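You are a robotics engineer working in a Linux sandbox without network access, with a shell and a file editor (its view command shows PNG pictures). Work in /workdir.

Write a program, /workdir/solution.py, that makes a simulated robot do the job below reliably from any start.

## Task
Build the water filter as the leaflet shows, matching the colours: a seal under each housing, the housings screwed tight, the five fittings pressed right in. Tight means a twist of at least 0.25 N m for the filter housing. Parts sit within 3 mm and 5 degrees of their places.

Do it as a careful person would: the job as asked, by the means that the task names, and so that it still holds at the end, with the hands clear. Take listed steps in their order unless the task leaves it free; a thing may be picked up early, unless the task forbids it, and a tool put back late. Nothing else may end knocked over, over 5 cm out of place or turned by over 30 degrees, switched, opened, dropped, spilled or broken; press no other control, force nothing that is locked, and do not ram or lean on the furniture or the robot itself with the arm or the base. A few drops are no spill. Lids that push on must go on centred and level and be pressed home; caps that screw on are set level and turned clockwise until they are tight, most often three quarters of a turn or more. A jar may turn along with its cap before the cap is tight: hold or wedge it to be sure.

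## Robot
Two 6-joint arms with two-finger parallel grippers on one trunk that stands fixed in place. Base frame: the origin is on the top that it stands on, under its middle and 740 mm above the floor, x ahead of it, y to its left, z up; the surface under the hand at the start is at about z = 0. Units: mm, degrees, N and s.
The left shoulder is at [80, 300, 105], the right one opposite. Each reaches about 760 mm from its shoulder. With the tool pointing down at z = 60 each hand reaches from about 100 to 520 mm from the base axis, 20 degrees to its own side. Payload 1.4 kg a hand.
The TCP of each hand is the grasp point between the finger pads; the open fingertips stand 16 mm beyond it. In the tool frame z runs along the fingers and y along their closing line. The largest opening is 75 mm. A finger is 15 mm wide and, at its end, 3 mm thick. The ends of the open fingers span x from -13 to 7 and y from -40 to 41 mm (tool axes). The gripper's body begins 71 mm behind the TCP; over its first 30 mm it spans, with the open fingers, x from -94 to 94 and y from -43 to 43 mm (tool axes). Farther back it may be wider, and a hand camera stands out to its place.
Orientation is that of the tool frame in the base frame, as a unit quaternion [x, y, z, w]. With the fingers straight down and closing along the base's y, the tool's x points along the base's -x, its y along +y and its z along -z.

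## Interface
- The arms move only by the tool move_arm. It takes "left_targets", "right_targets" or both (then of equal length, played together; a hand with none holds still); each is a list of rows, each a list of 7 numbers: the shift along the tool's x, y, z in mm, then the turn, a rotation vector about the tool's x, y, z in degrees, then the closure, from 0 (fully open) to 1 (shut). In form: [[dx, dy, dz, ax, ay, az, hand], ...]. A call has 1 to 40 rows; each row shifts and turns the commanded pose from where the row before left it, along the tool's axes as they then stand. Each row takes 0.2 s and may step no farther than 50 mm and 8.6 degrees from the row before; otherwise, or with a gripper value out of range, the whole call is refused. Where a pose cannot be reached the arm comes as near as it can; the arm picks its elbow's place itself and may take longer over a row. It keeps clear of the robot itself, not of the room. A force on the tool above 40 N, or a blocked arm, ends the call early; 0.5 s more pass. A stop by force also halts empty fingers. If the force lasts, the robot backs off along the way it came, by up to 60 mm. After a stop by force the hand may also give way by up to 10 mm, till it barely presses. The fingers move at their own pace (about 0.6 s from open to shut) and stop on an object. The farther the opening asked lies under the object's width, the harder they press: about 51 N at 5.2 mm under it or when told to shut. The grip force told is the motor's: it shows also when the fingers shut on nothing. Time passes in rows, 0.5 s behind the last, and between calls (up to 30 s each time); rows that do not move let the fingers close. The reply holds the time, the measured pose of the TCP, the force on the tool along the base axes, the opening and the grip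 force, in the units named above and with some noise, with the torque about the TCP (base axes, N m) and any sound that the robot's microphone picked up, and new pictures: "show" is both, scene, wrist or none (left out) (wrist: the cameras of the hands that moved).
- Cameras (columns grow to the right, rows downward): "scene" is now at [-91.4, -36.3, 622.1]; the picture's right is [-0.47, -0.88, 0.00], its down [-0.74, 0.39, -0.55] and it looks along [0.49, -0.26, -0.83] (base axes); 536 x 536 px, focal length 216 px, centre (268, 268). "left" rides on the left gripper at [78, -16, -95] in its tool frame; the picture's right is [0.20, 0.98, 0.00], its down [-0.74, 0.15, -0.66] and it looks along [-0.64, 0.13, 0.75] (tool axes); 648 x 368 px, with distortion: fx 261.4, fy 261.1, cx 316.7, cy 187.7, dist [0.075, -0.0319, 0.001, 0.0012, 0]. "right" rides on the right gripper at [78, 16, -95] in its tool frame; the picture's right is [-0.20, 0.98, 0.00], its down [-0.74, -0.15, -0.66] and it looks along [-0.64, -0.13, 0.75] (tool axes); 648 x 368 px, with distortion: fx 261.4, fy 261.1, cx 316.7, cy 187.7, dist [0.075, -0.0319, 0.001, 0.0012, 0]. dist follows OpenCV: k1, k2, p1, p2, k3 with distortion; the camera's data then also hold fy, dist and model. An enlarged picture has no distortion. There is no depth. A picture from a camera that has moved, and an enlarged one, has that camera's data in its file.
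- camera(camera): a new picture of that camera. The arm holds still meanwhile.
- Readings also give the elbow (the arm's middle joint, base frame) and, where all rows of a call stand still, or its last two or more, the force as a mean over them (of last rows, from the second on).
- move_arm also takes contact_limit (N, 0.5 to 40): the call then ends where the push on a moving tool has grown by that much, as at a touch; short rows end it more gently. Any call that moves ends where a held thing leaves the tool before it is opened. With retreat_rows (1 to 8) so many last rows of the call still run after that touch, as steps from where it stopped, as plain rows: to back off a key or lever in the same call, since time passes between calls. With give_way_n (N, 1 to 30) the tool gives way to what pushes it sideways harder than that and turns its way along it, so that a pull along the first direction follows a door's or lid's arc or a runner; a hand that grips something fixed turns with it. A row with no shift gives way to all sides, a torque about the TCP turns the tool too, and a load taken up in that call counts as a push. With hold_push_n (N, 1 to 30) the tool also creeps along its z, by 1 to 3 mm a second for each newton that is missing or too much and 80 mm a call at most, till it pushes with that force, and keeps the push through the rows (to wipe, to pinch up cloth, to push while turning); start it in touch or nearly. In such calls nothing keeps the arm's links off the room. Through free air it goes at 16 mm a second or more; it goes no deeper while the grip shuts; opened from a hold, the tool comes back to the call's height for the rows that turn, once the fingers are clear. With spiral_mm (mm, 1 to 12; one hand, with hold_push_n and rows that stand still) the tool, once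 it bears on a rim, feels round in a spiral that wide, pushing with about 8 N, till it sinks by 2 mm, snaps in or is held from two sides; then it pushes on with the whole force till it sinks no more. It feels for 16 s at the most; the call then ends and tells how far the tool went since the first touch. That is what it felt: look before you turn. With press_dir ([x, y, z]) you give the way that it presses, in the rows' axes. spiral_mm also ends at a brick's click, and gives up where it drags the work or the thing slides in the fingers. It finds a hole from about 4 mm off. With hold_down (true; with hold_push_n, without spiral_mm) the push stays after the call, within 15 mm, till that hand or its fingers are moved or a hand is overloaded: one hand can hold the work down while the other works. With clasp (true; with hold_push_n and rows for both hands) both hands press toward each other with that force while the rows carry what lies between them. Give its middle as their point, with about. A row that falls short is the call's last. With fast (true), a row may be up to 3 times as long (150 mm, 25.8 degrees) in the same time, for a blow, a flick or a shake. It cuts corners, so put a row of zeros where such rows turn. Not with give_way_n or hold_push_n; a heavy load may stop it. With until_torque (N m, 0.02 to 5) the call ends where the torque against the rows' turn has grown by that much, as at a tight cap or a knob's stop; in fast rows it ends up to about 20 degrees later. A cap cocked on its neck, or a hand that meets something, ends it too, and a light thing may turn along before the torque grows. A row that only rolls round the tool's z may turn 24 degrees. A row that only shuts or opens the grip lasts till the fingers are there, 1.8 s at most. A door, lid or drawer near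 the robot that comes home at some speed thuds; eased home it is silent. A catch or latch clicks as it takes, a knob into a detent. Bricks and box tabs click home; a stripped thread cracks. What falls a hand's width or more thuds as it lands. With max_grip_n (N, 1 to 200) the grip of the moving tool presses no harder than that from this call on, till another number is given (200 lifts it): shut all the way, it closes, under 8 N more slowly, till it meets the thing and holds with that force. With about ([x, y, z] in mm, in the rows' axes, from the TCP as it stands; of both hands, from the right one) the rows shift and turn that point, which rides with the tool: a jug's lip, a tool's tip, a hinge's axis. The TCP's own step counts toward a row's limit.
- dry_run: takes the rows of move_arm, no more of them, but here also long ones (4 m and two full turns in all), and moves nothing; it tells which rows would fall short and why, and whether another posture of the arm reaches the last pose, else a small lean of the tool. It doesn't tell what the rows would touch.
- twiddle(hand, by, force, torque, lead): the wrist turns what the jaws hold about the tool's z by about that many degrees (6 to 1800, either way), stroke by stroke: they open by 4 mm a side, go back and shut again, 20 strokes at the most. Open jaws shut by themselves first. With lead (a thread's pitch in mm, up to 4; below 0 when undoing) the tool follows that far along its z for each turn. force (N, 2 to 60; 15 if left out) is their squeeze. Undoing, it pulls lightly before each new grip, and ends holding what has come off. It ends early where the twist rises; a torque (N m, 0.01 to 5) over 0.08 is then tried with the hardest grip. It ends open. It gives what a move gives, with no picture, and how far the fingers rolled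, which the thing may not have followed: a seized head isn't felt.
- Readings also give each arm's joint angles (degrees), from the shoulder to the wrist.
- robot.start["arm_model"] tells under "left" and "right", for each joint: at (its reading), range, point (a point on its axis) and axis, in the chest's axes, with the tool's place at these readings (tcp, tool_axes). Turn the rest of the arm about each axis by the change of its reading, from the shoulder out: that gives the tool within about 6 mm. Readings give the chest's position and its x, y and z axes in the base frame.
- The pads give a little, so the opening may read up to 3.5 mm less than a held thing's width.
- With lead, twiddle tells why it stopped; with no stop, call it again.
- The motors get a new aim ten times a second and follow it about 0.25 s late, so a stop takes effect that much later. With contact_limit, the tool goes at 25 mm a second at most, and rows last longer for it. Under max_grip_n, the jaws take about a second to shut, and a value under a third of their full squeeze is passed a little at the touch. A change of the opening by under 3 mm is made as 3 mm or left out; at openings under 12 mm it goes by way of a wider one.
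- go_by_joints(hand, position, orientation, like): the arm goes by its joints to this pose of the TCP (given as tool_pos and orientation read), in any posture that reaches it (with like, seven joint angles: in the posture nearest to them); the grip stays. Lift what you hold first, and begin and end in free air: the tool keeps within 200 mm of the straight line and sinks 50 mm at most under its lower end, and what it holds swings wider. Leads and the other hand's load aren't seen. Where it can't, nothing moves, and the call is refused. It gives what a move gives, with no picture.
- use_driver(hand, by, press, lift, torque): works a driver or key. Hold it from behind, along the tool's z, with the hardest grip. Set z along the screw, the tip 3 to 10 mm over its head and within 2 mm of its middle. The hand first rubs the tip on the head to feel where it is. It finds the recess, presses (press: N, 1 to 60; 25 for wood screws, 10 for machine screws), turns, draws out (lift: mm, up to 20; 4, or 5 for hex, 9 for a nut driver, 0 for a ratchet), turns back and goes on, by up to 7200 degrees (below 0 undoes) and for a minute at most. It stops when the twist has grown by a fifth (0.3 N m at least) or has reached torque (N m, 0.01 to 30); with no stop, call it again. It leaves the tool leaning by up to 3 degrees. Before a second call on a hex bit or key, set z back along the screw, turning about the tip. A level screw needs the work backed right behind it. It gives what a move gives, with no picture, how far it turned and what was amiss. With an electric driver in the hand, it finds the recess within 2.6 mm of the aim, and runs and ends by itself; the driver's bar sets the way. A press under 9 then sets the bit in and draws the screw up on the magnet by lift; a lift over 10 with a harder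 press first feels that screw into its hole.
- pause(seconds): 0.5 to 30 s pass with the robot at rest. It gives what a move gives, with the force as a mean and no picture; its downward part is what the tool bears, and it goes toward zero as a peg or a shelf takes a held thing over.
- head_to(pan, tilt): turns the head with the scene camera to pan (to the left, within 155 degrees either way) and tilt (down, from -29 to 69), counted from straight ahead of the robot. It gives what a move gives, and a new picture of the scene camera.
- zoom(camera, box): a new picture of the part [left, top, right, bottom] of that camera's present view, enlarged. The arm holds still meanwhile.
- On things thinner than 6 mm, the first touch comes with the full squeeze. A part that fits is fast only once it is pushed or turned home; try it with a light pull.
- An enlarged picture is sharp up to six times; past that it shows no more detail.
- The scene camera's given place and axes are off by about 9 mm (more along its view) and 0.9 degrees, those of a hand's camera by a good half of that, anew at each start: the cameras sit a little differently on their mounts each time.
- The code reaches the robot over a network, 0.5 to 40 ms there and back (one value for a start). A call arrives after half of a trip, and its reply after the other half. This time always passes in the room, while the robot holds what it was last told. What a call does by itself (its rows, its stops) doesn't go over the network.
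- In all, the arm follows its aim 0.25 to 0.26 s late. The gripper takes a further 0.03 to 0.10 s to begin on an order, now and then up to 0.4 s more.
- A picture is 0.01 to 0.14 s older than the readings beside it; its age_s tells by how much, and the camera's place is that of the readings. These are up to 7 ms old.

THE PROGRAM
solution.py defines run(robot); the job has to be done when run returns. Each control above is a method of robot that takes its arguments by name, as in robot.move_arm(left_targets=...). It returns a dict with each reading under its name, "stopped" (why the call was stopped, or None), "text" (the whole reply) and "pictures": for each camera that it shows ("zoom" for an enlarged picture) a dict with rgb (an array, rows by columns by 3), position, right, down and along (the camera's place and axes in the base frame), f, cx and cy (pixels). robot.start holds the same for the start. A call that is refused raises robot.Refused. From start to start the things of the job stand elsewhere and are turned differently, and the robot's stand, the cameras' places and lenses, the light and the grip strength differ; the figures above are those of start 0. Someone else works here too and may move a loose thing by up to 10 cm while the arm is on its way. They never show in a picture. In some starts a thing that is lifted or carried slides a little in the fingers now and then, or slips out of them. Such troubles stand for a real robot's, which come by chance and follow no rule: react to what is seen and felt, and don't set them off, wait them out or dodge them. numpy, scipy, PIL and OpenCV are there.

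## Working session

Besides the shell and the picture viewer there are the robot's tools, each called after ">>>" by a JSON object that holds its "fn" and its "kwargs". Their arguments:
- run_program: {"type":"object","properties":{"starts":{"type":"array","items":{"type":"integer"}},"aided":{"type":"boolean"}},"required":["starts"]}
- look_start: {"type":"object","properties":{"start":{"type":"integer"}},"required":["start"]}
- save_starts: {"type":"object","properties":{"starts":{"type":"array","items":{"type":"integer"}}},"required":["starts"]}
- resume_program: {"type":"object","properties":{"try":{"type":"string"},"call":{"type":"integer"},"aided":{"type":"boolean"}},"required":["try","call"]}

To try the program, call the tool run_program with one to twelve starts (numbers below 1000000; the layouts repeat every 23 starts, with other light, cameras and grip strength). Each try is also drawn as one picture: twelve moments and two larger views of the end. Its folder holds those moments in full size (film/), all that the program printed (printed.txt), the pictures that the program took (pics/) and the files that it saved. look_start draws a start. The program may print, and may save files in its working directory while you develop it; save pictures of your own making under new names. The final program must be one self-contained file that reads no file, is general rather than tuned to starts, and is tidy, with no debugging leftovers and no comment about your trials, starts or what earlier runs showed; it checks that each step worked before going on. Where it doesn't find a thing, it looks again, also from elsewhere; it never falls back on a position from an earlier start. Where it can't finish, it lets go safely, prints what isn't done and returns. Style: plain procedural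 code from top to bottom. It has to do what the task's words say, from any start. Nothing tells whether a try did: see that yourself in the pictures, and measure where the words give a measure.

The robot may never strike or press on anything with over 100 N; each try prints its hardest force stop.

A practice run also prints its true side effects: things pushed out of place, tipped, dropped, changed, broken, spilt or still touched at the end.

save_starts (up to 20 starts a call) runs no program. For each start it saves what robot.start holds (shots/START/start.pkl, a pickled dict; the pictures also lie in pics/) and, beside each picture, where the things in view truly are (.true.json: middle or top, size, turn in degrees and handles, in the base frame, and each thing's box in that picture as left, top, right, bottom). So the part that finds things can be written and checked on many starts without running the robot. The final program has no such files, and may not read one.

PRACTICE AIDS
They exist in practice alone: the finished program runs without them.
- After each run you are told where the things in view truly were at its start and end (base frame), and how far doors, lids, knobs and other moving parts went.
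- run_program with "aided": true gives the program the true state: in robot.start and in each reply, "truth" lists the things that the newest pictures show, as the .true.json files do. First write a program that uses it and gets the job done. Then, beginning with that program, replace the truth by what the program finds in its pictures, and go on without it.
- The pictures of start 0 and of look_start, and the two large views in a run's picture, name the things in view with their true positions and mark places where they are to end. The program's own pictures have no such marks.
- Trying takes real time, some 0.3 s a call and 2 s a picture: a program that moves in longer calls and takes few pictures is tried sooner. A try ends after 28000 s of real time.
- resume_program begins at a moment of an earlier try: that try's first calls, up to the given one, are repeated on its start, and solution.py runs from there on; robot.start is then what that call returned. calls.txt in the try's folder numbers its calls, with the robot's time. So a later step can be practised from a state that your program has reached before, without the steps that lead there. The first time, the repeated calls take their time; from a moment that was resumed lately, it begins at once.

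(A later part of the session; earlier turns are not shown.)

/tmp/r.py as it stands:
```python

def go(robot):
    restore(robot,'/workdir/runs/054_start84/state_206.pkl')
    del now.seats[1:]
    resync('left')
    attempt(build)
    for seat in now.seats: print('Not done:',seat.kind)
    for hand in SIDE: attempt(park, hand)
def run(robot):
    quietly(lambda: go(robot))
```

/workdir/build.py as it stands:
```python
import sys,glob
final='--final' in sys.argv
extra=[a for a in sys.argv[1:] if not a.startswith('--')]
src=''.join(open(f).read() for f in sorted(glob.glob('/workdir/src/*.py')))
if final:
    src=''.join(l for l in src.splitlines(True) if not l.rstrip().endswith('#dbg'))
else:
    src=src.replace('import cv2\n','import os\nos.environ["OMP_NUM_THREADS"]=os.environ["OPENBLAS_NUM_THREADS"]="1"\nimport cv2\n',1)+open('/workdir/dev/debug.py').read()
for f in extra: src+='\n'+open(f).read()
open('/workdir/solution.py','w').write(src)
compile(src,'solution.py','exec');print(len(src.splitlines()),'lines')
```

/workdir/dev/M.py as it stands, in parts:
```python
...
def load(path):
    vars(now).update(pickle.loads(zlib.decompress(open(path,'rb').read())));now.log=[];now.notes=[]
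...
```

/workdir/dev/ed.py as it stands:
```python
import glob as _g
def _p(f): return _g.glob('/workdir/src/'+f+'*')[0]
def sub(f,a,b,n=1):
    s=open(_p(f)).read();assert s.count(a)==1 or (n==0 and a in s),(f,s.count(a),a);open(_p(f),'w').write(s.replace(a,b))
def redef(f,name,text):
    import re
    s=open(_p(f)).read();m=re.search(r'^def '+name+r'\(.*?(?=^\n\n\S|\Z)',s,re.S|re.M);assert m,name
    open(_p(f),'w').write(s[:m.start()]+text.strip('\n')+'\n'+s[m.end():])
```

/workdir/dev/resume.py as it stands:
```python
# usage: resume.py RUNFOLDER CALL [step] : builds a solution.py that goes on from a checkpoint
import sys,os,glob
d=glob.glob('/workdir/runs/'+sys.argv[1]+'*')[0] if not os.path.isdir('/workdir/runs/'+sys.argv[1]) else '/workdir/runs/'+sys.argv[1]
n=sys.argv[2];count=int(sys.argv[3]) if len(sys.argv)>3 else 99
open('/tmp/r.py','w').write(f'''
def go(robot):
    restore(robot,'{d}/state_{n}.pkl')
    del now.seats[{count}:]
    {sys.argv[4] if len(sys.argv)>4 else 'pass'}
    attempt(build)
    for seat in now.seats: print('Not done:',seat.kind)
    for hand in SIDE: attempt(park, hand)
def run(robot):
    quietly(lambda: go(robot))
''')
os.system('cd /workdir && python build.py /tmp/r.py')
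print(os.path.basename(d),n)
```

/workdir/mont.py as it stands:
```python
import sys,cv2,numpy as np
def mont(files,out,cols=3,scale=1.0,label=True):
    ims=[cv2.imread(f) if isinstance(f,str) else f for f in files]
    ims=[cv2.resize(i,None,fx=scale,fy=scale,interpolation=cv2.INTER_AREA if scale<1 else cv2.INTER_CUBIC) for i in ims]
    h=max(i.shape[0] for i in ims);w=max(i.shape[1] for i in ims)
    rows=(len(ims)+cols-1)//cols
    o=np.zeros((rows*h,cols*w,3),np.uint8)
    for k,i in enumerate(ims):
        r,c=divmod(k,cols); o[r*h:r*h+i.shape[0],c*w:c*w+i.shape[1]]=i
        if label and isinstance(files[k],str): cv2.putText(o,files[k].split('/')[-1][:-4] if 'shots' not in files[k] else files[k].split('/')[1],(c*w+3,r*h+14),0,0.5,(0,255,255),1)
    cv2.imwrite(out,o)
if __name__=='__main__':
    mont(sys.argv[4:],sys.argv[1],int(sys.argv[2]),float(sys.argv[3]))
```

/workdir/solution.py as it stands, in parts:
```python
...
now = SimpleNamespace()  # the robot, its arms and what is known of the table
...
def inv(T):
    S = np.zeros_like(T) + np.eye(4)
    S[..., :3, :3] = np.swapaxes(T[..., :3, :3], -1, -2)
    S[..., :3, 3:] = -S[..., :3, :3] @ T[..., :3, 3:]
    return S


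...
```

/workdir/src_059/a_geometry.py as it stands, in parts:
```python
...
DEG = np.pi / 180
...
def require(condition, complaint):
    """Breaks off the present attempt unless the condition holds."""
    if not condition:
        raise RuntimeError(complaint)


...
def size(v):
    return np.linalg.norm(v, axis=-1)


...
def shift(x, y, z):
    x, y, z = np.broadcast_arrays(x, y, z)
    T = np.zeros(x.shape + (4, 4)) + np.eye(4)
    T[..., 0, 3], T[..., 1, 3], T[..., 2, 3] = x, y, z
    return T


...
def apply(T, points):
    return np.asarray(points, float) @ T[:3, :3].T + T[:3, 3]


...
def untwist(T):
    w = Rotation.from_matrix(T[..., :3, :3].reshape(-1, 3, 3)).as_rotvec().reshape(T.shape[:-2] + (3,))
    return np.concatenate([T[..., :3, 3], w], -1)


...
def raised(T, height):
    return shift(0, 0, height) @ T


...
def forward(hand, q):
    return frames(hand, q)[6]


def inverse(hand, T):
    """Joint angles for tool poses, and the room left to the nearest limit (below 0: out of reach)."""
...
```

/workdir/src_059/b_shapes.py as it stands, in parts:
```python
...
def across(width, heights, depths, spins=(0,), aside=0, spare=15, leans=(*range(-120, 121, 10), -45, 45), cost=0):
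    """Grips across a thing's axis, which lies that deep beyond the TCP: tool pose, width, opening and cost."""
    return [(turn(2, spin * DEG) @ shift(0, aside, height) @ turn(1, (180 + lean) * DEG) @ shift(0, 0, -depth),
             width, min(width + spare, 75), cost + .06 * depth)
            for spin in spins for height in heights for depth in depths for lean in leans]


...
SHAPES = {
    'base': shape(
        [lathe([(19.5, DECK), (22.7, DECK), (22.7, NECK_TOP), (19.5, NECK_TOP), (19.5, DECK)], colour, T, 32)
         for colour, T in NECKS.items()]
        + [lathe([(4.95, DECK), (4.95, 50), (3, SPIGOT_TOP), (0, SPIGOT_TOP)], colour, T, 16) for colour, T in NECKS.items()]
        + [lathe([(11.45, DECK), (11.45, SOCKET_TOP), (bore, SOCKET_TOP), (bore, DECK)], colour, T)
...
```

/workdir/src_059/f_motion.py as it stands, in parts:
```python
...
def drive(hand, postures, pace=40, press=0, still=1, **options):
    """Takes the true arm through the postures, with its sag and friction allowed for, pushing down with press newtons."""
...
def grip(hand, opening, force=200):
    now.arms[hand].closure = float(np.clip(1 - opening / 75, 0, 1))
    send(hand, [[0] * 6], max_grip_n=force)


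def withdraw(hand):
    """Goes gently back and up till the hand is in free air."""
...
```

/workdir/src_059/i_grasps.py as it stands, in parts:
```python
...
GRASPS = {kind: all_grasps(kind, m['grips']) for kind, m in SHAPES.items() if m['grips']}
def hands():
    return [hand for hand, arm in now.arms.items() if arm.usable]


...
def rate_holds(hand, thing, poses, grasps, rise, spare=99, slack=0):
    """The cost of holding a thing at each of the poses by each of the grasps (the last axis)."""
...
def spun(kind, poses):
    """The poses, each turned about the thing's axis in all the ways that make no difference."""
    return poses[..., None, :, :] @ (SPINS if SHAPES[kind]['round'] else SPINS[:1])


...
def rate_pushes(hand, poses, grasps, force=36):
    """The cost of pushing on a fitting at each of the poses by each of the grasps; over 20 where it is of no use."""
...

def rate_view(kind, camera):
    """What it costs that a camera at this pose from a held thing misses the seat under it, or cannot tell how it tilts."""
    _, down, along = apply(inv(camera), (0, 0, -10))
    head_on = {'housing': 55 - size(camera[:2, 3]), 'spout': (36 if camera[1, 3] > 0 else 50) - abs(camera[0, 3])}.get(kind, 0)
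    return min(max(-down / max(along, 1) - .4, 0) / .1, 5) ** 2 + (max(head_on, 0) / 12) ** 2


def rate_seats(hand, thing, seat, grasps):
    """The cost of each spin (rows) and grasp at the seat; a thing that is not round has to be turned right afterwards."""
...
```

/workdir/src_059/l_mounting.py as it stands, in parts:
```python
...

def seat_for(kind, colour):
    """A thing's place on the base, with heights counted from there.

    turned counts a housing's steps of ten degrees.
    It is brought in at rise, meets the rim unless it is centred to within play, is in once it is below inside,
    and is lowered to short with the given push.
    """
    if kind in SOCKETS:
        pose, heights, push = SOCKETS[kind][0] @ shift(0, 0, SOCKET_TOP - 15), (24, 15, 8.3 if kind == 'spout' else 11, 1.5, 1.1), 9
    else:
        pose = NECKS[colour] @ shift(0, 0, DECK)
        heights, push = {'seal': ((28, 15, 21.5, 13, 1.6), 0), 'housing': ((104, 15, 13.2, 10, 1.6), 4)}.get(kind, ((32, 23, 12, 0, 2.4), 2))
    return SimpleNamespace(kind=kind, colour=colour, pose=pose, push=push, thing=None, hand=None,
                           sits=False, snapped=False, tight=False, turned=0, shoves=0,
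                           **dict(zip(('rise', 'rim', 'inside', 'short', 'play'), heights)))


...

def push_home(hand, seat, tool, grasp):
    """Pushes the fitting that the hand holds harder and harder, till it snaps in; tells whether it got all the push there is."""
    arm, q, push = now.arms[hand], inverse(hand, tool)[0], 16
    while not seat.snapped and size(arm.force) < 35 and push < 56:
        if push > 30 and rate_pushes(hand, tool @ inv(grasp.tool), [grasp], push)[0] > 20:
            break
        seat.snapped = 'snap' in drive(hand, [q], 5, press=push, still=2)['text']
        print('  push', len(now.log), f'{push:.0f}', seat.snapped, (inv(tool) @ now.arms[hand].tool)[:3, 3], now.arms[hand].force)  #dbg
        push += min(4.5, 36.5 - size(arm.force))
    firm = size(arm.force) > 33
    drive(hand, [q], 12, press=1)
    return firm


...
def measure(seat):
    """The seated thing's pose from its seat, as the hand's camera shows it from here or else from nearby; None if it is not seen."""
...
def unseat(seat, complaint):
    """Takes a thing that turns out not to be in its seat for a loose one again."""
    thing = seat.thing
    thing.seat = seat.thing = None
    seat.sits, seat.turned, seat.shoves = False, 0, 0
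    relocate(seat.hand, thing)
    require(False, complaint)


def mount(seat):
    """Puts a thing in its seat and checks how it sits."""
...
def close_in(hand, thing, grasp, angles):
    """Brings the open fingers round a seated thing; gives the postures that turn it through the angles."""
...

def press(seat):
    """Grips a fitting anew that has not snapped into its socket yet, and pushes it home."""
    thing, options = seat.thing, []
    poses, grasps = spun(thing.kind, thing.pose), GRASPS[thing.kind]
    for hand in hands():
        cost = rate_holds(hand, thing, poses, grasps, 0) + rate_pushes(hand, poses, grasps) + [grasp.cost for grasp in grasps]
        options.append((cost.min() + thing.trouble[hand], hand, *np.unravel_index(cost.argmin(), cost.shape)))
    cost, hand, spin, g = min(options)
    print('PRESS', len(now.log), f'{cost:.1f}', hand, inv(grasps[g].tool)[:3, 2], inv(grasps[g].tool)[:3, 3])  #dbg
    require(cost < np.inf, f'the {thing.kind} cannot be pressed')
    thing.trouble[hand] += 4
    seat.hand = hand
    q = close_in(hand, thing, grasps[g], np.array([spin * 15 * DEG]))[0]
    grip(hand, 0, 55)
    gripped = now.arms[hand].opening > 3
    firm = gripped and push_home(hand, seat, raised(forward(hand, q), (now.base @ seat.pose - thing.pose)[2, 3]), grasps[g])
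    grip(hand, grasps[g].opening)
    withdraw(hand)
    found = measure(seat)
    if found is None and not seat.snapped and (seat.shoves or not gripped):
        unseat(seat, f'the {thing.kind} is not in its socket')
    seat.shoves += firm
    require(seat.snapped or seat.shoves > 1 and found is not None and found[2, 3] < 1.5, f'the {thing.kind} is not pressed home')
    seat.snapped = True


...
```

```bash
cd /workdir && cat > dev/spoutnear.py <<'E'
exec(open('/workdir/dev/M.py').read())
for d in sorted(glob.glob('/workdir/runs/05[349]_*')):
    log,notes=pickle.load(open(d+'/log.pkl','rb'))
    looks={n[2]:n for n in notes if n[0]=='look' and n[6]=='spout'}
    fits=[n for n in notes if n[0]=='fit' and n[2]=='spout' and n[1] in looks]
    L=open(d+'/trace.txt').read()
    out=[];last=None
    for f in fits:
        near=size(apply(f[3],SHAPES['spout']['fine'])).min()
        if last is None or abs(near-last)>8: out.append([near,[]])
        last=near;out[-1][1].append(f[4])
    print(d[-11:],' '.join(f'{n:.0f}:{len(s)}x{np.mean(s):.2f}' for n,s in out), 'slid',L.count('spout has slid'),'anew',L.count('spout has to be'))
E
python dev/spoutnear.py
```

```text
053_start59 62:5x0.72 slid 0 anew 0
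053_start60 40:5x0.75 slid 0 anew 0
053_start61 55:5x0.77 slid 0 anew 0
053_start62 47:5x0.69 slid 0 anew 0
053_start63 51:5x0.67 slid 0 anew 0
053_start64 49:5x0.72 slid 0 anew 0
053_start65 42:5x0.69 slid 0 anew 0
053_start66 35:5x0.75 slid 0 anew 0
053_start67 36:5x0.72 slid 0 anew 0
053_start68 44:5x0.65 slid 0 anew 0
053_start69 66:5x0.65 slid 0 anew 0
053_start71 52:5x0.69 slid 0 anew 0
054_start72 47:6x0.71 slid 0 anew 0
054_start73 41:5x0.71 slid 0 anew 0
054_start74 43:5x0.70 slid 0 anew 0
054_start75 51:5x0.81 slid 0 anew 0
054_start76 36:5x0.68 slid 0 anew 0
054_start77 43:5x0.70 slid 0 anew 0
054_start78  slid 0 anew 0
054_start80 64:5x0.66 slid 0 anew 0
054_start81 43:5x0.71 slid 0 anew 0
054_start82 62:5x0.69 slid 0 anew 0
054_start83 41:5x0.76 slid 0 anew 0
054_start84 43:5x0.80 slid 0 anew 0
059_start85 48:5x0.64 slid 0 anew 0
059_start86 48:5x0.65 slid 0 anew 0
059_start87 38:5x0.78 slid 0 anew 0
059_start88 37:5x0.75 slid 0 anew 0
059_start89 40:5x0.72 slid 0 anew 0
059_start90 59:5x0.70 slid 0 anew 0
059_start91 55:6x0.71 slid 0 anew 0
059_start92 50:5x0.69 slid 0 anew 0
059_start93 46:6x0.76 slid 0 anew 0
059_start94 33:5x0.68 slid 0 anew 0
059_start95 48:5x0.69 slid 0 anew 0
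059_start96 14:19x0.67 64:6x0.64 slid 3 anew 4
```

```bash
cd /workdir && cat > /tmp/e.py <<'E'
exec(open('/workdir/dev/ed.py').read())
redef('i','rate_view','''
def rate_view(kind, camera):
    """What it costs that a camera at this pose from a held thing misses the seat under it, cannot tell how it tilts or is too close."""
    _, down, along = apply(inv(camera), (0, 0, -10))
    head_on = {'housing': 55 - size(camera[:2, 3]), 'spout': (36 if camera[1, 3] > 0 else 50) - abs(camera[0, 3])}.get(kind, 0)
    close = 34 - size(SHAPES[kind]['dots'] - camera[:3, 3]).min()
    return min(max(-down / max(along, 1) - .4, 0) / .1, 5) ** 2 + (max(head_on, 0) / 12) ** 2 + (max(close, 0) / 4) ** 2
''')
sub('l','''

def seat_for(kind, colour):''','''POKES = {kind: np.array([  # the shut fingertips on top of a fitting, leaning on their edge
    SimpleNamespace(tool=G @ shift(6 * np.sign(lean), 0, 0), width=0, opening=0, cost=0, back=np.array([0, 0, -20]), odd=False)
    for lean in range(-20, 21, 10) for G, *_ in across(0, (top + 1,), (16,), range(0, 360, 30 if kind == 'elbow' else 360), leans=(lean,))])
    for kind, top in (('elbow', 41), ('gauge', 37), ('bung', 32), ('knob', 38))}


def seat_for(kind, colour):''')
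redef('l','push_home','''
def push_home(hand, seat, tool, grasp):
    """Pushes on a fitting harder and harder, till it snaps in; counts the pushes that had all the force there is."""
    arm, q, push = now.arms[hand], inverse(hand, tool)[0], 16
    while not seat.snapped and size(arm.force) < 35 and push < 56:
        if push > 30 and rate_pushes(hand, tool @ inv(grasp.tool), [grasp], push)[0] > 20:
            break
        seat.snapped = 'snap' in drive(hand, [q], 5, press=push, still=2)['text']
        print('  push', len(now.log), f'{push:.0f}', seat.snapped, (inv(tool) @ now.arms[hand].tool)[:3, 3], now.arms[hand].force)  #dbg
        push += min(4.5, 36.5 - size(arm.force))
    seat.shoves += size(arm.force) > 33
    drive(hand, [q], 12, press=1)
''')
redef('l','press','''
def press(seat):
    """Pushes a fitting home that has not snapped into its socket yet, by turns with the fingertips and in a new grip."""
    thing, options = seat.thing, []
    poking = thing.kind in POKES and (seat.shoves if seat.poked is None else not seat.poked)
    poses, grasps = spun(thing.kind, thing.pose), (POKES if poking else GRASPS)[thing.kind]
''')
E
sed -n 1,5p /tmp/e.py >/dev/null; grep -n "PRESS\|  push\|Setback\|measured\|SEAT" runs/059_start88/trace.txt | sed -n 1,200p | grep -n -A40 "SEAT.*bung" | head -70
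```

```text
23:418:SEAT 616 bung 6.2 240
24-426:  measured 630 0.83 base 0.79 [   0.1    0.2    8.9    0.1   -0.4 -124. ] True
25-428:PRESS 630 1.2 right [-0.  0. -1.] [ 0.  0. 35.]
26-429:  push 638 16 False [ 0.1 -0.2 -4.8] [ 0.9  2.  22.8]
27-430:  push 639 20 False [-0.2  0.1 -4.1] [-0.1  0.2 26.5]
28-431:  push 640 25 False [ 1.6 -0.2 -2.4] [-0.3  1.  29.1]
29-432:  push 641 30 False [ 1.6  0.2 -0.1] [ 0.4  1.  30.4]
30-433:  push 642 34 False [ 1.6  0.4 -0. ] [-0.7  1.1 31. ]
31-434:  push 643 38 False [1.5 0.4 0.4] [ 0.7  2.  35.8]
32-435:  measured 647 0.82 base 0.66 [   0.     0.1    3.1   -0.    -0.2 -128.1] True
33-436:Setback: the bung is not pressed home
34-438:PRESS 647 2.7 left [-0.  0. -1.] [ 0.   0.  37.5]
35-439:  push 655 16 False [0.9 1.2 4.1] [-0.3 -3.  13.6]
36-440:  push 656 20 False [0.9 1.3 4.8] [-2.3  2.3 14.4]
37-441:  push 657 25 False [0.6 1.5 5.5] [-1.8 -0.4 19.6]
38-442:  push 658 30 False [0.2 3.  9.9] [-2.9 -0.3 22.2]
39-443:  push 659 34 False [ 0.1  3.7 13.5] [-0.9 -2.5 27. ]
40-444:  push 660 38 False [ 0.3  4.1 15.1] [ 0.4 -4.4 32.1]
41-445:  push 661 43 False [-0.2  4.1 15.8] [-1.3 -3.2 34.2]
42-446:  measured 665 0.77 base 0.63 [  -0.1   -0.     0.1   -0.1   -0.1 -132.8] True
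43-463:SEAT 697 gauge 0.4 270
44-471:  push 706 16 True [-1.3 -0.5  1.2] [-1.7  0.4 16.5]
45-472:  measured 710 0.71 base 0.56 [ -0.   -0.    0.3   0.1   0.9 -94.4] True
46-490:SEAT 738 elbow 10.7 240
47-498:  measured 749 0.73 base 0.79 [   0.    -0.2    5.9   -1.    -0.1 -121.5] True
48-500:PRESS 749 1.0 right [-0.  0. -1.] [ 0.   7.6 37. ]
49-501:  push 757 16 False [-1.7  0.1 -1.7] [ 3.2  3.  17.3]
50-502:  push 758 20 False [-1.5 -0.7 -0.9] [ 0.4  2.  20.1]
51-503:  push 759 25 False [-1.7 -0.3 -0.1] [ 2.2 -0.5 22.6]
52-504:  push 760 30 False [-0.1  0.3  1.6] [ 2.5 -0.5 25.4]
53-505:  push 761 34 True [-2.1  0.1  4.5] [ 0.7 -2.1 25.6]
54-506:  measured 765 0.73 base 0.52 [  -0.    -0.    -0.8   -0.2   -0.5 -120.3] True
55-507:  measured 766 0.78 base 0.51 [   0.    -0.1   -0.2   -0.3   -0.6 -120.7] True
56-509:  measured 776 0.62 base 0.57 [ -0.    0.   -1.7   0.5  -0.2 -19.6] True
57-511:  measured 787 0.60 base 0.67 [  0.1   0.   -1.    0.1   0.3 -13.7] True
58-513:  measured 796 0.65 base 0.58 [ 0.   0.  -1.1  0.2  0.3 -3.4] True
59-515:  measured 805 0.63 base 0.53 [-0.  -0.  -2.7  0.1 -0.  -1.5] True
60-526:SEAT 820 spout 11.6 60
61-535:  push 831 16 True [-0.7 -0.7  0.7] [-0.9 -0.6 15.7]
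62-536:  measured 835 0.74 base 0.71 [ 0.1  0.2 -0.   0.3 -0.4 59.6] False
63-537:  measured 837 0.62 base 0.40 [ 0.7 -0.   2.3 -1.3 -2.1 64.3] True
```

```bash
cd /workdir && grep -c PRESS runs/05[349]_*/trace.txt | tr '\n' ' '; grep -h -A14 "^PRESS" runs/059_start86/trace.txt | cut -c1-200 | head -80
```

```text
runs/053_start59/trace.txt:1 runs/053_start60/trace.txt:10 runs/053_start61/trace.txt:2 runs/053_start62/trace.txt:2 runs/053_start63/trace.txt:3 runs/053_start64/trace.txt:2 runs/053_start65/trace.txt:1 runs/053_start66/trace.txt:3 runs/053_start67/trace.txt:1 runs/053_start68/trace.txt:2 runs/053_start69/trace.txt:3 runs/053_start71/trace.txt:3 runs/054_start72/trace.txt:2 runs/054_start73/trace.txt:1 runs/054_start74/trace.txt:4 runs/054_start75/trace.txt:4 runs/054_start76/trace.txt:3 runs/054_start77/trace.txt:2 runs/054_start78/trace.txt:0 runs/054_start80/trace.txt:1 runs/054_start81/trace.txt:2 runs/054_start82/trace.txt:2 runs/054_start83/trace.txt:3 runs/054_start84/trace.txt:2 runs/059_start85/trace.txt:2 runs/059_start86/trace.txt:8 runs/059_start87/trace.txt:2 runs/059_start88/trace.txt:3 runs/059_start89/trace.txt:2 runs/059_start90/trace.txt:4 runs/059_start91/trace.txt:2 runs/059_start92/trace.txt:2 runs/059_start93/trace.txt:2 runs/059_start94/trace.txt:2 runs/059_start95/trace.txt:2 runs/059_start96/trace.txt:2 PRESS 718 1.2 right [-0.  0. -1.] [ 0.   7.6 37. ]
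  push 726 16 True [-0.3  0.7  0.2] [ 0.2  1.1 18.8]
  measured 730 0.79 base 0.47 [  -0.     0.1   -0.1   -0.1    0.4 -133.3] True
  measured 731 0.77 base 0.49 [   0.     0.1    0.1   -0.3    0.3 -133.6] True
STROKE 731 13.0 left [-0.6  0.  -0.8] [19.9 -7.6 33.7] [ 0.  28.8]
  drift 734 [ 0.1 -0.4  1.8 -1.   0.1  0. ]
  measured 744 0.85 base 0.77 [  -0.2   -0.     0.2   -0.1    0.1 -104.4] False
  measured 746 0.87 base 0.82 [   0.    -0.     0.7    0.    -0.3 -105.3] True
STROKE 746 6.4 left [-0.6  0.  -0.8] [18.   0.  29.4] [ 0.  96.2]
  measured 758 0.55 base 0.70 [ 0.   0.1  0.1  0.2  0.1 -9.8] True
STROKE 758 5.3 left [-0.7  0.  -0.7] [21.9  7.6 34.4] [0.  9.8]
  measured 768 0.84 base 0.55 [ 0.  -0.2  0.5  0.4 -0.1 -7. ] False
  measured 770 0.75 base 0.81 [ 0.1 -0.   0.3  0.4  0.1 -0.4] True
== 770 done elbow cpu 243 t 1701
PLAN 771 spout 10.4 right [ 253.1 -567.6   32.4]   [ 0.3  0.  -1. ] [-14.5  -0.   57.1] [-26.3   0.   -9.5]
--
PRESS 804 3.0 right [ 0.3  0.  -1. ] [-14.5  -0.   57.1]
  push 811 16 False [-0.8  0.6 -3.6] [-0.4  0.  19.3]
  push 812 20 False [-1.4  0.  -1.2] [-3.7  0.3 24. ]
  push 813 25 False [-2.3 -1.1  0.2] [-2.1  1.4 25.6]
  push 814 30 False [-3.  -0.1  1. ] [-1.8  3.3 26.1]
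  push 815 34 False [-3.8 -0.1  1.2] [-1.2 -0.7 26.6]
  push 816 38 False [-4.6  0.8  1.8] [-0.2 -1.  29.4]
  push 817 43 True [-6.6  0.3  6. ] [-2.   2.2 35.1]
  measured 821 0.35 base 0.65 [  0.1   0.1   1.8  -0.4  -0.  156.4] False
  measured 823 0.46 base 0.66 [  0.2  -0.3  -0.6  -1.    0.9 150.9] True
  measured 824 0.49 base 0.66 [  0.2  -0.3  -0.8  -1.    0.9 150.7] True
STROKE 824 10.4 right [-0.3  0.  -0.9] [ 78.6  -0.  112.8] [  0.  -75.8]
  measured 833 0.64 base 0.00 [ 0.  -0.1  1.1  0.1 -0.3 76.5] False
  measured 835 0.57 base 0.63 [-0.2  0.3 -0.9  1.3  0.  79.4] True
STROKE 835 26.5 right [ 0.6  0.  -0.8] [-18.6  -0.   30.2] [  0. -10.]
--
PRESS 929 30.4 right [-0.6  0.  -0.8] [18.   0.  32.4]
  push 937 16 False [ 0.2 -3.6 -3.4] [-3.4  2.  22. ]
STOP 938 8, 126.4, 65.2]
right_elbow: [-108.2, -298.9, 291.1]
right hand out of reach, approached as far as the arm can: row 2 (row 2: the arm would meet the robot's body; short by 3.0 mm and 1.0 degrees)
right joints allow a turn about the tool's z of: [0.0, [-5.1  0.  23.1] [  0.9 -42.5  62.   63.7 -29.2  66.9] [1.1 2.9 5.4 2.9 7.1 1.9]
Setback: the right arm could not reach a place
   at 939 ['complete', 'press', 'push_home', 'drive', 'send']
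PRESS 941 37.0 right [-0.6  0.  -0.8] [18.   0.  32.4]
  push 948 16 False [ 1.7 -2.3 -2.7] [-3.5  1.2 22.1]
STOP 949 1, 127.3, 66.4]
right_elbow: [-106.0, -303.0, 292.0]
right hand out of reach, approached as far as the arm can: row 2 (row 2: the arm would meet the robot's body; short by 4.0 mm and 1.0 degrees)
right joints allow a turn about the tool's z of: [0.0, [-1.9  1.2 22.2] [ -0.  -44.   62.   63.8 -29.2  66.8] [-1.   0.8  5.2  2.8  8.1  0.4]
Setback: the right arm could not reach a place
   at 950 ['complete', 'press', 'push_home', 'drive', 'send']
PRESS 952 43.2 right [-0.7  0.  -0.7] [19.8  0.  30.8]
STOP 959 5, 126.8, 48.1]
right_elbow: [-145.0, -308.0, 243.0]
right hand out of reach, approached as far as the arm can: row 10 (row 10: the arm would meet the robot's body; short by 5.0 mm and 1.0 degrees)
right joints allow a turn about the tool's z of: [0. [-2.7  0.1 17.7] [  2.7 -56.2  67.   61.1 -30.1  49.3] [0.3 2.2 5.2 5.5 6.7 1.1]
Setback: the right arm could not reach a place
   at 960 ['complete', 'press', 'push_home', 'drive', 'send']
PRESS 962 48.7 right [-0.6  0.  -0.8] [18.   0.  32.4]
  push 968 16 False [-0.4 -3.6 -2.9] [-2.7  1.6 21.7]
STOP 969 0, 127.6, 66.2]
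right_elbow: [-107.2, -301.9, 291.9]
right hand out of reach, approached as far as the arm can: row 2 (row 2: the arm would meet the robot's body; short by 4.0 mm and 1.0 degrees)
right joints allow a turn about the tool's z of: [0.0, [-3.2  1.  22.8] [ -0.1 -42.3  61.7  63.7 -28.2  66.6] [-0.9  2.8  5.2  2.6  9.4  0.4]
Setback: the right arm could not reach a place
   at 970 ['complete', 'press', 'push_home', 'drive', 'send']
PRESS 972 55.0 right [-0.7  0.  -0.7] [19.8  0.  30.8]
STOP 979 2, 128.0, 50.0]
right_elbow: [-141.9, -313.9, 247.0]
right hand out of reach, approached as far as the arm can: row 10 (row 10: the arm would meet the robot's body; short by 6.0 mm and 1.0 degrees)
right joints allow a turn about the tool's z of: [0. [-6.7  0.  18.3] [  4.1 -55.4  66.6  61.3 -30.6  50.8] [0.1 1.9 5.  5.  7.6 0.7]
Setback: the right arm could not reach a place
   at 980 ['complete', 'press', 'push_home', 'drive', 'send']
PRESS 982 60.6 right [ 0.2  0.  -1. ] [-4.9  0.  38.6]
  push 988 16 False [-0.3  1.7 -1.8] [-1.3 -1.3 18.1]
  push 989 20 False [-0.8  2.2  1.4] [-2.   0.1 20.6]
  push 990 25 True [-1.4  1.9  2.2] [-2.3 -1.6 21.8]
  measured 994 0.60 base 0.78 [-0.  -0.   2.5 -0.   0.  52.2] True
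== 994 done knob cpu 299 t 2212
  measured 995 0.00 base 0.00 [  0.   -0.   -0.    0.    0.  -40.2] False
  measured 998 0.82 base 0.85 [ 0.   0.   1.  -0.  -0.1 -1.8] True
== 998 done elbow cpu 301 t 2223
  measured 999 0.00 base 0.00 [  0.    0.   -0.   -0.   -0.  -39.4] False
```

```bash
cd /workdir && cat > /tmp/e.py <<'E'
exec(open('/workdir/dev/ed.py').read())
redef('i','rate_view','''
def rate_view(kind, camera):
    """What it costs that a camera at this pose from a held thing misses the seat under it, cannot tell how it tilts or is too close."""
    _, down, along = apply(inv(camera), (0, 0, -10))
    head_on = {'housing': 55 - size(camera[:2, 3]), 'spout': (36 if camera[1, 3] > 0 else 50) - abs(camera[0, 3])}.get(kind, 0)
    close = 34 - size(SHAPES[kind]['dots'] - camera[:3, 3]).min()
    return min(max(-down / max(along, 1) - .4, 0) / .1, 5) ** 2 + (max(head_on, 0) / 12) ** 2 + (max(close, 0) / 4) ** 2
''')
sub('l','''

def seat_for(kind, colour):''','''PUSHING = dict(GRASPS, **{kind: np.r_[GRASPS[kind], [  # also with the shut fingertips on its top, leaning on their edge
    SimpleNamespace(tool=G @ shift(6 * np.sign(lean), 0, 0), width=0, opening=0, cost=2, back=np.array([0, 0, -20]))
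    for lean in range(-20, 21, 10) for G, *_ in across(0, (top + 1,), (16,), range(0, 360, step), leans=(lean,))]]
    for kind, top, step in (('elbow', 41, 30), ('gauge', 37, 360), ('bung', 32, 360), ('knob', 38, 360))})


def seat_for(kind, colour):''')
sub('l',"turned counts a housing's steps of ten degrees.\n","turned counts a housing's steps of ten degrees, pokes tells of each push on a fitting whether it was with the fingertips,\n    and shoves counts the pushes that had all the force there is.\n")
sub('l',"turned=0, shoves=0,","turned=0, pokes=[], shoves=0,")
sub('l',"seat.sits, seat.turned, seat.shoves = False, 0, 0","seat.sits, seat.turned, seat.pokes, seat.shoves = False, 0, [], 0")
redef('l','push_home','''
def push_home(hand, seat, tool, grasp):
    """Pushes on a fitting harder and harder, till it snaps in."""
    arm, q, push = now.arms[hand], inverse(hand, tool)[0], 16
    seat.pokes.append(not grasp.width)
    while not seat.snapped and size(arm.force) < 35 and push < 56:
        if push > 30 and rate_pushes(hand, tool @ inv(grasp.tool), [grasp], push)[0] > 20:
            break
        seat.snapped = 'snap' in drive(hand, [q], 5, press=push, still=2)['text']
        print('  push', len(now.log), f'{push:.0f}', seat.snapped, (inv(tool) @ now.arms[hand].tool)[:3, 3], now.arms[hand].force)  #dbg
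        push += min(4.5, 36.5 - size(arm.force))
    seat.shoves += size(arm.force) > 33
    drive(hand, [q], 12, press=1)
''')
redef('l','press','''
def press(seat):
    """Pushes a fitting home that has not snapped into its socket yet, in a new grip or with the fingertips by turns."""
    thing, options, grasps = seat.thing, [], PUSHING[seat.kind]
    poses, own = spun(thing.kind, thing.pose), [grasp.cost + 9 * seat.pokes.count(not grasp.width) for grasp in grasps]
    for hand in hands():
        cost = rate_holds(hand, thing, poses, grasps, 0) + rate_pushes(hand, poses, grasps) + own
        options.append((cost.min() + thing.trouble[hand], hand, *np.unravel_index(cost.argmin(), cost.shape)))
    cost, seat.hand, spin, g = min(options)
    hand, grasp = seat.hand, grasps[g]
    print('PRESS', len(now.log), f'{cost:.1f}', hand, 'poke' * (not grasp.width), inv(grasp.tool)[:3, 2], inv(grasp.tool)[:3, 3])  #dbg
    require(cost < np.inf, f'the {thing.kind} cannot be pressed')
    thing.trouble[hand] += 4
    q = close_in(hand, thing, grasp, np.array([spin * 15 * DEG]))[0]
    grip(hand, 0, 55)
    missed = grasp.width and now.arms[hand].opening < 3
    if not missed:
        push_home(hand, seat, raised(forward(hand, q), (now.base @ seat.pose - thing.pose)[2, 3]), grasp)
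    grip(hand, grasp.opening)
    withdraw(hand)
    found = measure(seat)
    if found is None and not seat.snapped and (missed or len(seat.pokes) > 2):
        unseat(seat, f'the {thing.kind} is not in its socket')
    require(seat.snapped or seat.shoves > 3 and found is not None and found[2, 3] < 1.5, f'the {thing.kind} is not pressed home')
    seat.snapped = True
''')
sub('l',"""    thing = seat.thing
    for _ in range(9):
        found = measure(seat)
        require(found is not None, f'the {thing.kind} is not to be seen')
        angle = -untwist(found)[5]
        if abs(angle) < 2.2 * DEG:
            return
""","""    thing, angle = seat.thing, np.inf
    for _ in range(9):
        found = measure(seat)
        require(found is not None, f'the {thing.kind} is not to be seen')
        before, angle = angle, -untwist(found)[5]
        if abs(angle) < 2.2 * DEG:
            return
        require(abs(angle) < 10 * DEG or abs(angle - before) > 3 * DEG, f'the {thing.kind} has not turned')
""")
E
python /tmp/e.py && grep -n "def restore" -A14 dev/debug.py; grep -n "def attempt" -A16 src/a_geometry.py
```

```text
29:def restore(robot, path):
30-    vars(now).update(pickle.loads(zlib.decompress(open(path, 'rb').read())))
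31-    now.robot, now.notes = robot, []
32-    vars(now).setdefault('stale', False), vars(now).setdefault('tints', {}), vars(now).setdefault('failures', []), vars(now).setdefault('goal', ('right', np.eye(4)))
33-    [vars(t).setdefault('doubtful', t.kind == 'housing' and not t.seat and t.pose is not None) for t in now.things], [vars(a).setdefault('width', a.opening) for a in now.arms.values()]
34-    for seat in now.seats:
35-        vars(seat).update(vars(seat_for(seat.kind, seat.colour)), **{k: v for k, v in vars(seat).items() if k in ('thing', 'snapped', 'turned', 'hand', 'sits', 'tight')})
36-    now.log = [None] * int(path.split('_')[-1][:-4])
37-    take_readings(robot.start)
38-
39-
40-def quietly(job):
41-    """Sends the debug prints to trace.txt and shows only the setbacks."""
42-    import sys
43-    out, sys.stdout = sys.stdout, open('trace.txt', 'w', buffering=1)
25:def attempt(step, *args):
26-    """Carries out a step and tells whether it went through."""
27-    try:
28-        step(*args)
29-    except (RuntimeError, now.robot.Refused) as setback:
30-        print('Setback:', setback)
31-        print('   at', len(now.log), [f.name for f in traceback.extract_tb(setback.__traceback__)][1:-1])  #dbg
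32-        return False
33-    return True
34-
35-
36-# ---------------------------------------------------------------- poses
37-
38-def unit(v):
39-    return v / np.maximum(np.linalg.norm(v, axis=-1, keepdims=True), 1e-12)
40-
41-
```

```bash
cd /workdir && python dev/resume.py 059_start88 630 1
```

```text
2547 lines
059_start88 630
```

>>> {"fn": "resume_program", "kwargs": {"try": "059_start88", "call": 630}}

```text
start 88: the program ran to its end; ended at 1417 s after 34 calls; force stops 0; side effects: none; picture: runs/060_start88/film.png
truly, at the start (base frame, mm): filter base middle [195.0, -144.0, 27.0], turned 166.0 degrees; seal ring middle [417.0, -2.0, 19.0], turned 90.0 degrees; sediment cartridge middle [176.0, 22.0, 48.0], turned 154.0 degrees; seal ring middle [417.0, -89.0, 19.0], turned 90.0 degrees; carbon cartridge middle [387.0, 164.0, 48.0], turned 34.0 degrees; seal ring middle [416.0, -176.0, 19.0], turned 90.0 degrees; resin cartridge middle [300.0, 159.0, 48.0], turned 28.0 degrees; filter housing middle [101.0, 103.0, 28.0], turned -11.0 degrees; filter housing middle [378.0, 93.0, 53.0], turned 85.0 degrees; filter housing middle [497.0, 187.0, 28.0], turned 171.0 degrees; inlet elbow middle [192.0, -312.0, 8.0], turned -101.0 degrees; pressure gauge middle [522.0, -430.0, 19.0], turned 148.0 degrees; drain bung middle [509.0, -362.0, 11.0], turned 176.0 degrees; tap knob middle [493.0, -168.0, 15.0], turned 175.0 degrees; swan spout middle [240.0, -365.0, 75.0], turned -85.0 degrees; pilot nozzle middle [398.0, 300.0, 38.0], turned 90.0 degrees
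truly, at the end (base frame, mm): filter base middle [195.0, -144.0, 27.0], turned 166.0 degrees; sediment cartridge middle [273.0, -194.0, 78.0], turned -169.0 degrees; seal ring middle [272.0, -194.0, 32.0], turned 120.0 degrees; carbon cartridge middle [187.0, -173.0, 78.0], turned 24.0 degrees; seal ring middle [188.0, -173.0, 32.0], turned 72.0 degrees; resin cartridge middle [103.0, -153.0, 78.0], turned -49.0 degrees; filter housing middle [188.0, -173.0, 88.0], turned 74.0 degrees; filter housing middle [272.0, -194.0, 88.0], turned 85.0 degrees; filter housing middle [103.0, -153.0, 88.0], turned 161.0 degrees; inlet elbow middle [192.0, -312.0, 8.0], turned -101.0 degrees; pressure gauge middle [522.0, -430.0, 19.0], turned 148.0 degrees; drain bung middle [206.0, -99.0, 49.0], turned 39.0 degrees; tap knob middle [493.0, -168.0, 15.0], turned 175.0 degrees; swan spout middle [240.0, -365.0, 75.0], turned -85.0 degrees
the bung is not pressed home
 calls 664 cpu 7
```

```bash
cd /workdir && cat runs/060_start88/trace.txt | cut -c1-200
```

```text
PRESS 630 1.2 right  [-0.  0. -1.] [ 0.  0. 35.]
  push 638 16 False [-0.1  0.2 -4.5] [ 2.6  0.9 19.5]
  push 639 20 False [ 0.4  0.4 -3.2] [ 1.8  0.5 23.7]
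  push 640 25 False [ 1.8  0.6 -1. ] [-0.3  2.2 25.9]
  push 641 30 False [ 1.6  0.5 -1.7] [ 0.7  2.2 28.9]
  push 642 34 False [1.7 0.5 2.5] [-0.4  0.9 32.8]
  push 643 38 False [ 1.5 -0.1  2.2] [ 0.1  1.4 31.3]
  push 644 42 False [1.4 0.  3.1] [-0.7 -0.1 32.9]
  push 645 46 False [1.5 0.  4.2] [-1.1  0.3 35.3]
  measured 649 0.73 base 0.71 [  -0.     0.1    0.7   -0.    -0.3 -120.6] True
Setback: the bung is not pressed home
   at 649 ['complete', 'press']
PRESS 649 3.6 left poke [-0.3  0.  -0.9] [17.3  0.  47. ]
  push 657 16 False [1.2 1.  1.1] [-0.4 -0.6 17.5]
  push 658 20 False [1.7 1.1 1.3] [-1.   1.3 19.2]
  push 659 25 True [5.6 2.7 4.4] [ 0.1 -1.5 23.2]
  measured 663 0.67 base 0.69 [   0.    -0.     0.7    0.     0.1 -121.3] True
== 663 done bung cpu 7 t 1412
```

```bash
cd /workdir && for d in runs/059_start*; do grep -B1 "^PRESS" $d/trace.txt | grep "^==" | sed "s|^|$(basename $d) |"; done; python dev/resume.py 059_start88 749 1 "now.seats[0].pokes=[False]"
```

```text
059_start85 == 714 mounted bung cpu 203 t 1540
059_start85 == 797 mounted elbow cpu 232 t 1735
059_start86 == 718 mounted elbow cpu 233 t 1577
059_start86 == 804 mounted spout cpu 259 t 1784
059_start86 == 929 mounted knob cpu 290 t 2082
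059_start87 == 653 mounted bung cpu 174 t 1384
059_start87 == 730 mounted elbow cpu 210 t 1568
059_start88 == 630 mounted bung cpu 151 t 1350
059_start88 == 749 mounted elbow cpu 280 t 1688
059_start89 == 715 mounted elbow cpu 189 t 1511
059_start89 == 881 mounted knob cpu 241 t 1914
059_start90 == 593 mounted bung cpu 111 t 1202
059_start90 == 675 mounted elbow cpu 146 t 1396
059_start90 == 747 mounted spout cpu 191 t 1589
059_start90 == 845 mounted knob cpu 223 t 1822
059_start91 == 625 mounted bung cpu 131 t 1321
059_start91 == 705 mounted elbow cpu 169 t 1504
059_start92 == 709 mounted bung cpu 166 t 1456
059_start92 == 1004 mounted knob cpu 305 t 2210
059_start93 == 616 mounted bung cpu 141 t 1320
059_start93 == 718 mounted elbow cpu 276 t 1633
059_start94 == 698 mounted bung cpu 169 t 1500
059_start94 == 1040 mounted knob cpu 324 t 2433
059_start95 == 639 mounted bung cpu 120 t 1303
059_start95 == 725 mounted elbow cpu 168 t 1514
059_start96 == 682 mounted bung cpu 147 t 1487
059_start96 == 876 mounted spout cpu 234 t 1911
2547 lines
059_start88 749
```

>>> {"fn": "resume_program", "kwargs": {"try": "059_start88", "call": 749}}

```text
start 88: the program ran to its end; ended at 1801 s after 52 calls; force stops 0; side effects: none; picture: runs/061_start88/film.png
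truly, at the start (base frame, mm): filter base middle [195.0, -144.0, 27.0], turned 166.0 degrees; seal ring middle [417.0, -2.0, 19.0], turned 90.0 degrees; sediment cartridge middle [176.0, 22.0, 48.0], turned 154.0 degrees; seal ring middle [417.0, -89.0, 19.0], turned 90.0 degrees; carbon cartridge middle [387.0, 164.0, 48.0], turned 34.0 degrees; seal ring middle [416.0, -176.0, 19.0], turned 90.0 degrees; resin cartridge middle [300.0, 159.0, 48.0], turned 28.0 degrees; filter housing middle [101.0, 103.0, 28.0], turned -11.0 degrees; filter housing middle [378.0, 93.0, 53.0], turned 85.0 degrees; filter housing middle [497.0, 187.0, 28.0], turned 171.0 degrees; inlet elbow middle [192.0, -312.0, 8.0], turned -101.0 degrees; pressure gauge middle [522.0, -430.0, 19.0], turned 148.0 degrees; drain bung middle [509.0, -362.0, 11.0], turned 176.0 degrees; tap knob middle [493.0, -168.0, 15.0], turned 175.0 degrees; swan spout middle [240.0, -365.0, 75.0], turned -85.0 degrees; pilot nozzle middle [398.0, 300.0, 38.0], turned 90.0 degrees
truly, at the end (base frame, mm): filter base middle [195.0, -144.0, 27.0], turned 166.0 degrees; seal ring middle [103.0, -153.0, 32.0], turned -117.0 degrees; sediment cartridge middle [273.0, -193.0, 78.0], turned -168.0 degrees; seal ring middle [272.0, -193.0, 32.0], turned 120.0 degrees; carbon cartridge middle [187.0, -173.0, 78.0], turned 24.0 degrees; seal ring middle [188.0, -173.0, 32.0], turned 72.0 degrees; resin cartridge middle [103.0, -153.0, 78.0], turned -49.0 degrees; filter housing middle [188.0, -173.0, 88.0], turned 75.0 degrees; filter housing middle [272.0, -193.0, 88.0], turned 85.0 degrees; filter housing middle [103.0, -153.0, 88.0], turned 161.0 degrees; inlet elbow middle [312.0, -117.0, 54.0], turned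 166.0 degrees; pressure gauge middle [258.0, -112.0, 52.0], turned -150.0 degrees; drain bung middle [205.0, -99.0, 51.0], turned 40.0 degrees; tap knob middle [493.0, -168.0, 15.0], turned 175.0 degrees; swan spout middle [240.0, -365.0, 75.0], turned -85.0 degrees
 calls 801 cpu 10
```

```bash
cd /workdir && cat runs/061_start88/trace.txt | cut -c1-200; python dev/resume.py 059_start86 929 1
```

```text
PRESS 749 2.3 right poke [-0.2  0.  -1. ] [13.3  0.  57.4]
  drift 750 [ 1.6 -0.2  0.2  0.3 -1.1 -0.2]
  push 759 16 False [-2.1  2.2 -1.9] [-0.4  0.3 19.9]
  push 760 20 False [-1.4  1.8 -0.8] [-1.3  0.4 21.5]
  push 761 25 False [0.5 2.2 1.3] [-0.3  1.7 24.1]
  push 762 30 True [2.2 2.  4.6] [-0.7  0.6 24.8]
  measured 766 0.82 base 0.43 [   0.1    0.1    0.5    0.2   -0.  -120.1] True
  measured 767 0.80 base 0.40 [   0.1    0.1    0.5    0.3   -0.1 -119.5] True
STROKE 767 8.5 right [ 0.2  0.  -1. ] [-5.4  7.6 40.5] [  0.  101.6]
  measured 778 0.79 base 0.57 [ -0.2   0.2   0.8   0.7  -0.  -18.3] True
STROKE 778 3.9 left [-0.6  0.  -0.8] [18.   0.  29.4] [ 0.  18.4]
  drift 779 [-1.2 -0.5  0.5 -0.4  1.7  0.1]
  measured 791 0.63 base 0.53 [-0.   0.1 -0.6  0.4  0.4 -4.7] True
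STROKE 791 4.1 left [-0.6  0.  -0.8] [18.   0.  29.4] [0.  4.7]
  measured 800 0.60 base 0.60 [ 0.   0.1  0.1  0.3  0.6 -0.2] True
== 800 done elbow cpu 10 t 1795
2547 lines
059_start86 929
```

>>> {"fn": "resume_program", "kwargs": {"try": "059_start86", "call": 929}}

```text
start 86: the program ran to its end; ended at 2118 s after 20 calls; force stops 0; side effects: none; picture: runs/062_start86/film.png
truly, at the start (base frame, mm): filter base middle [251.0, -321.0, 27.0], turned -90.0 degrees; seal ring middle [406.0, -244.0, 19.0], turned 90.0 degrees; sediment cartridge middle [309.0, -139.0, 48.0], turned 54.0 degrees; seal ring middle [406.0, -331.0, 19.0], turned 90.0 degrees; carbon cartridge middle [243.0, -85.0, 48.0], turned -174.0 degrees; seal ring middle [405.0, -418.0, 19.0], turned 90.0 degrees; resin cartridge middle [486.0, -28.0, 48.0], turned 80.0 degrees; filter housing middle [120.0, -129.0, 28.0], turned 21.0 degrees; filter housing middle [325.0, -24.0, 53.0], turned 93.0 degrees; filter housing middle [406.0, -29.0, 53.0], turned 80.0 degrees; inlet elbow middle [435.0, -609.0, 8.0], turned -5.0 degrees; pressure gauge middle [58.0, -428.0, 19.0], turned 107.0 degrees; drain bung middle [506.0, -437.0, 11.0], turned -103.0 degrees; tap knob middle [516.0, -576.0, 15.0], turned -139.0 degrees; swan spout middle [247.0, -561.0, 75.0], turned -91.0 degrees; seal board middle [406.0, -331.0, 9.0], turned -90.0 degrees
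truly, at the end (base frame, mm): filter base middle [251.0, -321.0, 27.0], turned -90.0 degrees; sediment cartridge middle [281.0, -235.0, 78.0], turned 82.0 degrees; carbon cartridge middle [280.0, -321.0, 78.0], turned 62.0 degrees; resin cartridge middle [280.0, -408.0, 78.0], turned -11.0 degrees; filter housing middle [281.0, -321.0, 88.0], turned -180.0 degrees; filter housing middle [280.0, -234.0, 88.0], turned 80.0 degrees; filter housing middle [281.0, -408.0, 88.0], turned 30.0 degrees; inlet elbow middle [197.0, -213.0, 54.0], turned -92.0 degrees; pressure gauge middle [204.0, -267.0, 52.0], turned -6.0 degrees; drain bung middle [205.0, -321.0, 49.0], turned -133.0 degrees; tap knob middle [205.0, -375.0, 52.0], turned 138.0 degrees; swan spout middle [177.0, -430.0, 101.0], turned -90.0 degrees
 calls 949 cpu 6
```

```bash
cd /workdir && cat runs/062_start86/trace.txt | cut -c1-200; python dev/resume.py 059_start92 1004 1 "now.seats[0].pokes=[False]"
```

```text
PRESS 929 7.6 right poke [-0.2  0.  -1. ] [12.8  0.  54.4]
  push 937 16 False [-1.6  0.1 -3.5] [-0.1  1.9 21.1]
  push 938 20 False [-2.2  1.4 -0.4] [-2.9  2.3 24.5]
  push 939 25 False [-2.4  1.  -0.4] [-3.6  1.4 22.5]
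  push 940 30 True [-2.2  2.3  3.7] [-2.6  2.5 21.8]
  measured 944 0.26 base 0.84 [ 0.  -0.   2.4  0.   0.1 46.9] True
  measured 946 0.77 base 0.76 [-0.1 -0.   1.  -0.3 -0.4 46.3] True
== 946 done knob cpu 6 t 2112
  drift 947 [-1.5 -0.3  1.1 -0.5  2.1  0.1]
2547 lines
059_start92 1004
```

>>> {"fn": "resume_program", "kwargs": {"try": "059_start92", "call": 1004}}

```text
start 92: the program ran to its end; ended at 2240 s after 13 calls; force stops 0; side effects: none; picture: runs/063_start92/film.png
truly, at the start (base frame, mm): filter base middle [293.0, -329.0, 27.0], turned -89.0 degrees; seal ring middle [426.0, -228.0, 19.0], turned 90.0 degrees; sediment cartridge middle [390.0, -115.0, 48.0], turned 70.0 degrees; seal ring middle [426.0, -315.0, 19.0], turned 90.0 degrees; carbon cartridge middle [463.0, -138.0, 48.0], turned -157.0 degrees; seal ring middle [426.0, -402.0, 19.0], turned 90.0 degrees; resin cartridge middle [214.0, -130.0, 48.0], turned -51.0 degrees; filter housing middle [68.0, -138.0, 28.0], turned -34.0 degrees; filter housing middle [285.0, -32.0, 28.0], turned 89.0 degrees; filter housing middle [495.0, -49.0, 53.0], turned 114.0 degrees; inlet elbow middle [468.0, -449.0, 8.0], turned 57.0 degrees; pressure gauge middle [588.0, -579.0, 19.0], turned -166.0 degrees; drain bung middle [501.0, -388.0, 11.0], turned 149.0 degrees; tap knob middle [164.0, -310.0, 15.0], turned 177.0 degrees; swan spout middle [258.0, -560.0, 75.0], turned -90.0 degrees; jet manifold middle [430.0, 300.0, 13.0], turned -90.0 degrees
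truly, at the end (base frame, mm): filter base middle [293.0, -329.0, 27.0], turned -89.0 degrees; sediment cartridge middle [321.0, -241.0, 78.0], turned 57.0 degrees; carbon cartridge middle [322.0, -329.0, 78.0], turned 117.0 degrees; resin cartridge middle [324.0, -416.0, 78.0], turned 25.0 degrees; filter housing middle [323.0, -328.0, 88.0], turned -110.0 degrees; filter housing middle [321.0, -241.0, 88.0], turned 175.0 degrees; filter housing middle [324.0, -415.0, 88.0], turned 65.0 degrees; inlet elbow middle [237.0, -222.0, 54.0], turned -90.0 degrees; pressure gauge middle [246.0, -276.0, 52.0], turned -51.0 degrees; drain bung middle [247.0, -330.0, 49.0], turned 126.0 degrees; tap knob middle [248.0, -384.0, 52.0], turned 92.0 degrees; swan spout middle [221.0, -438.0, 101.0], turned -88.0 degrees
 calls 1017 cpu 7
```

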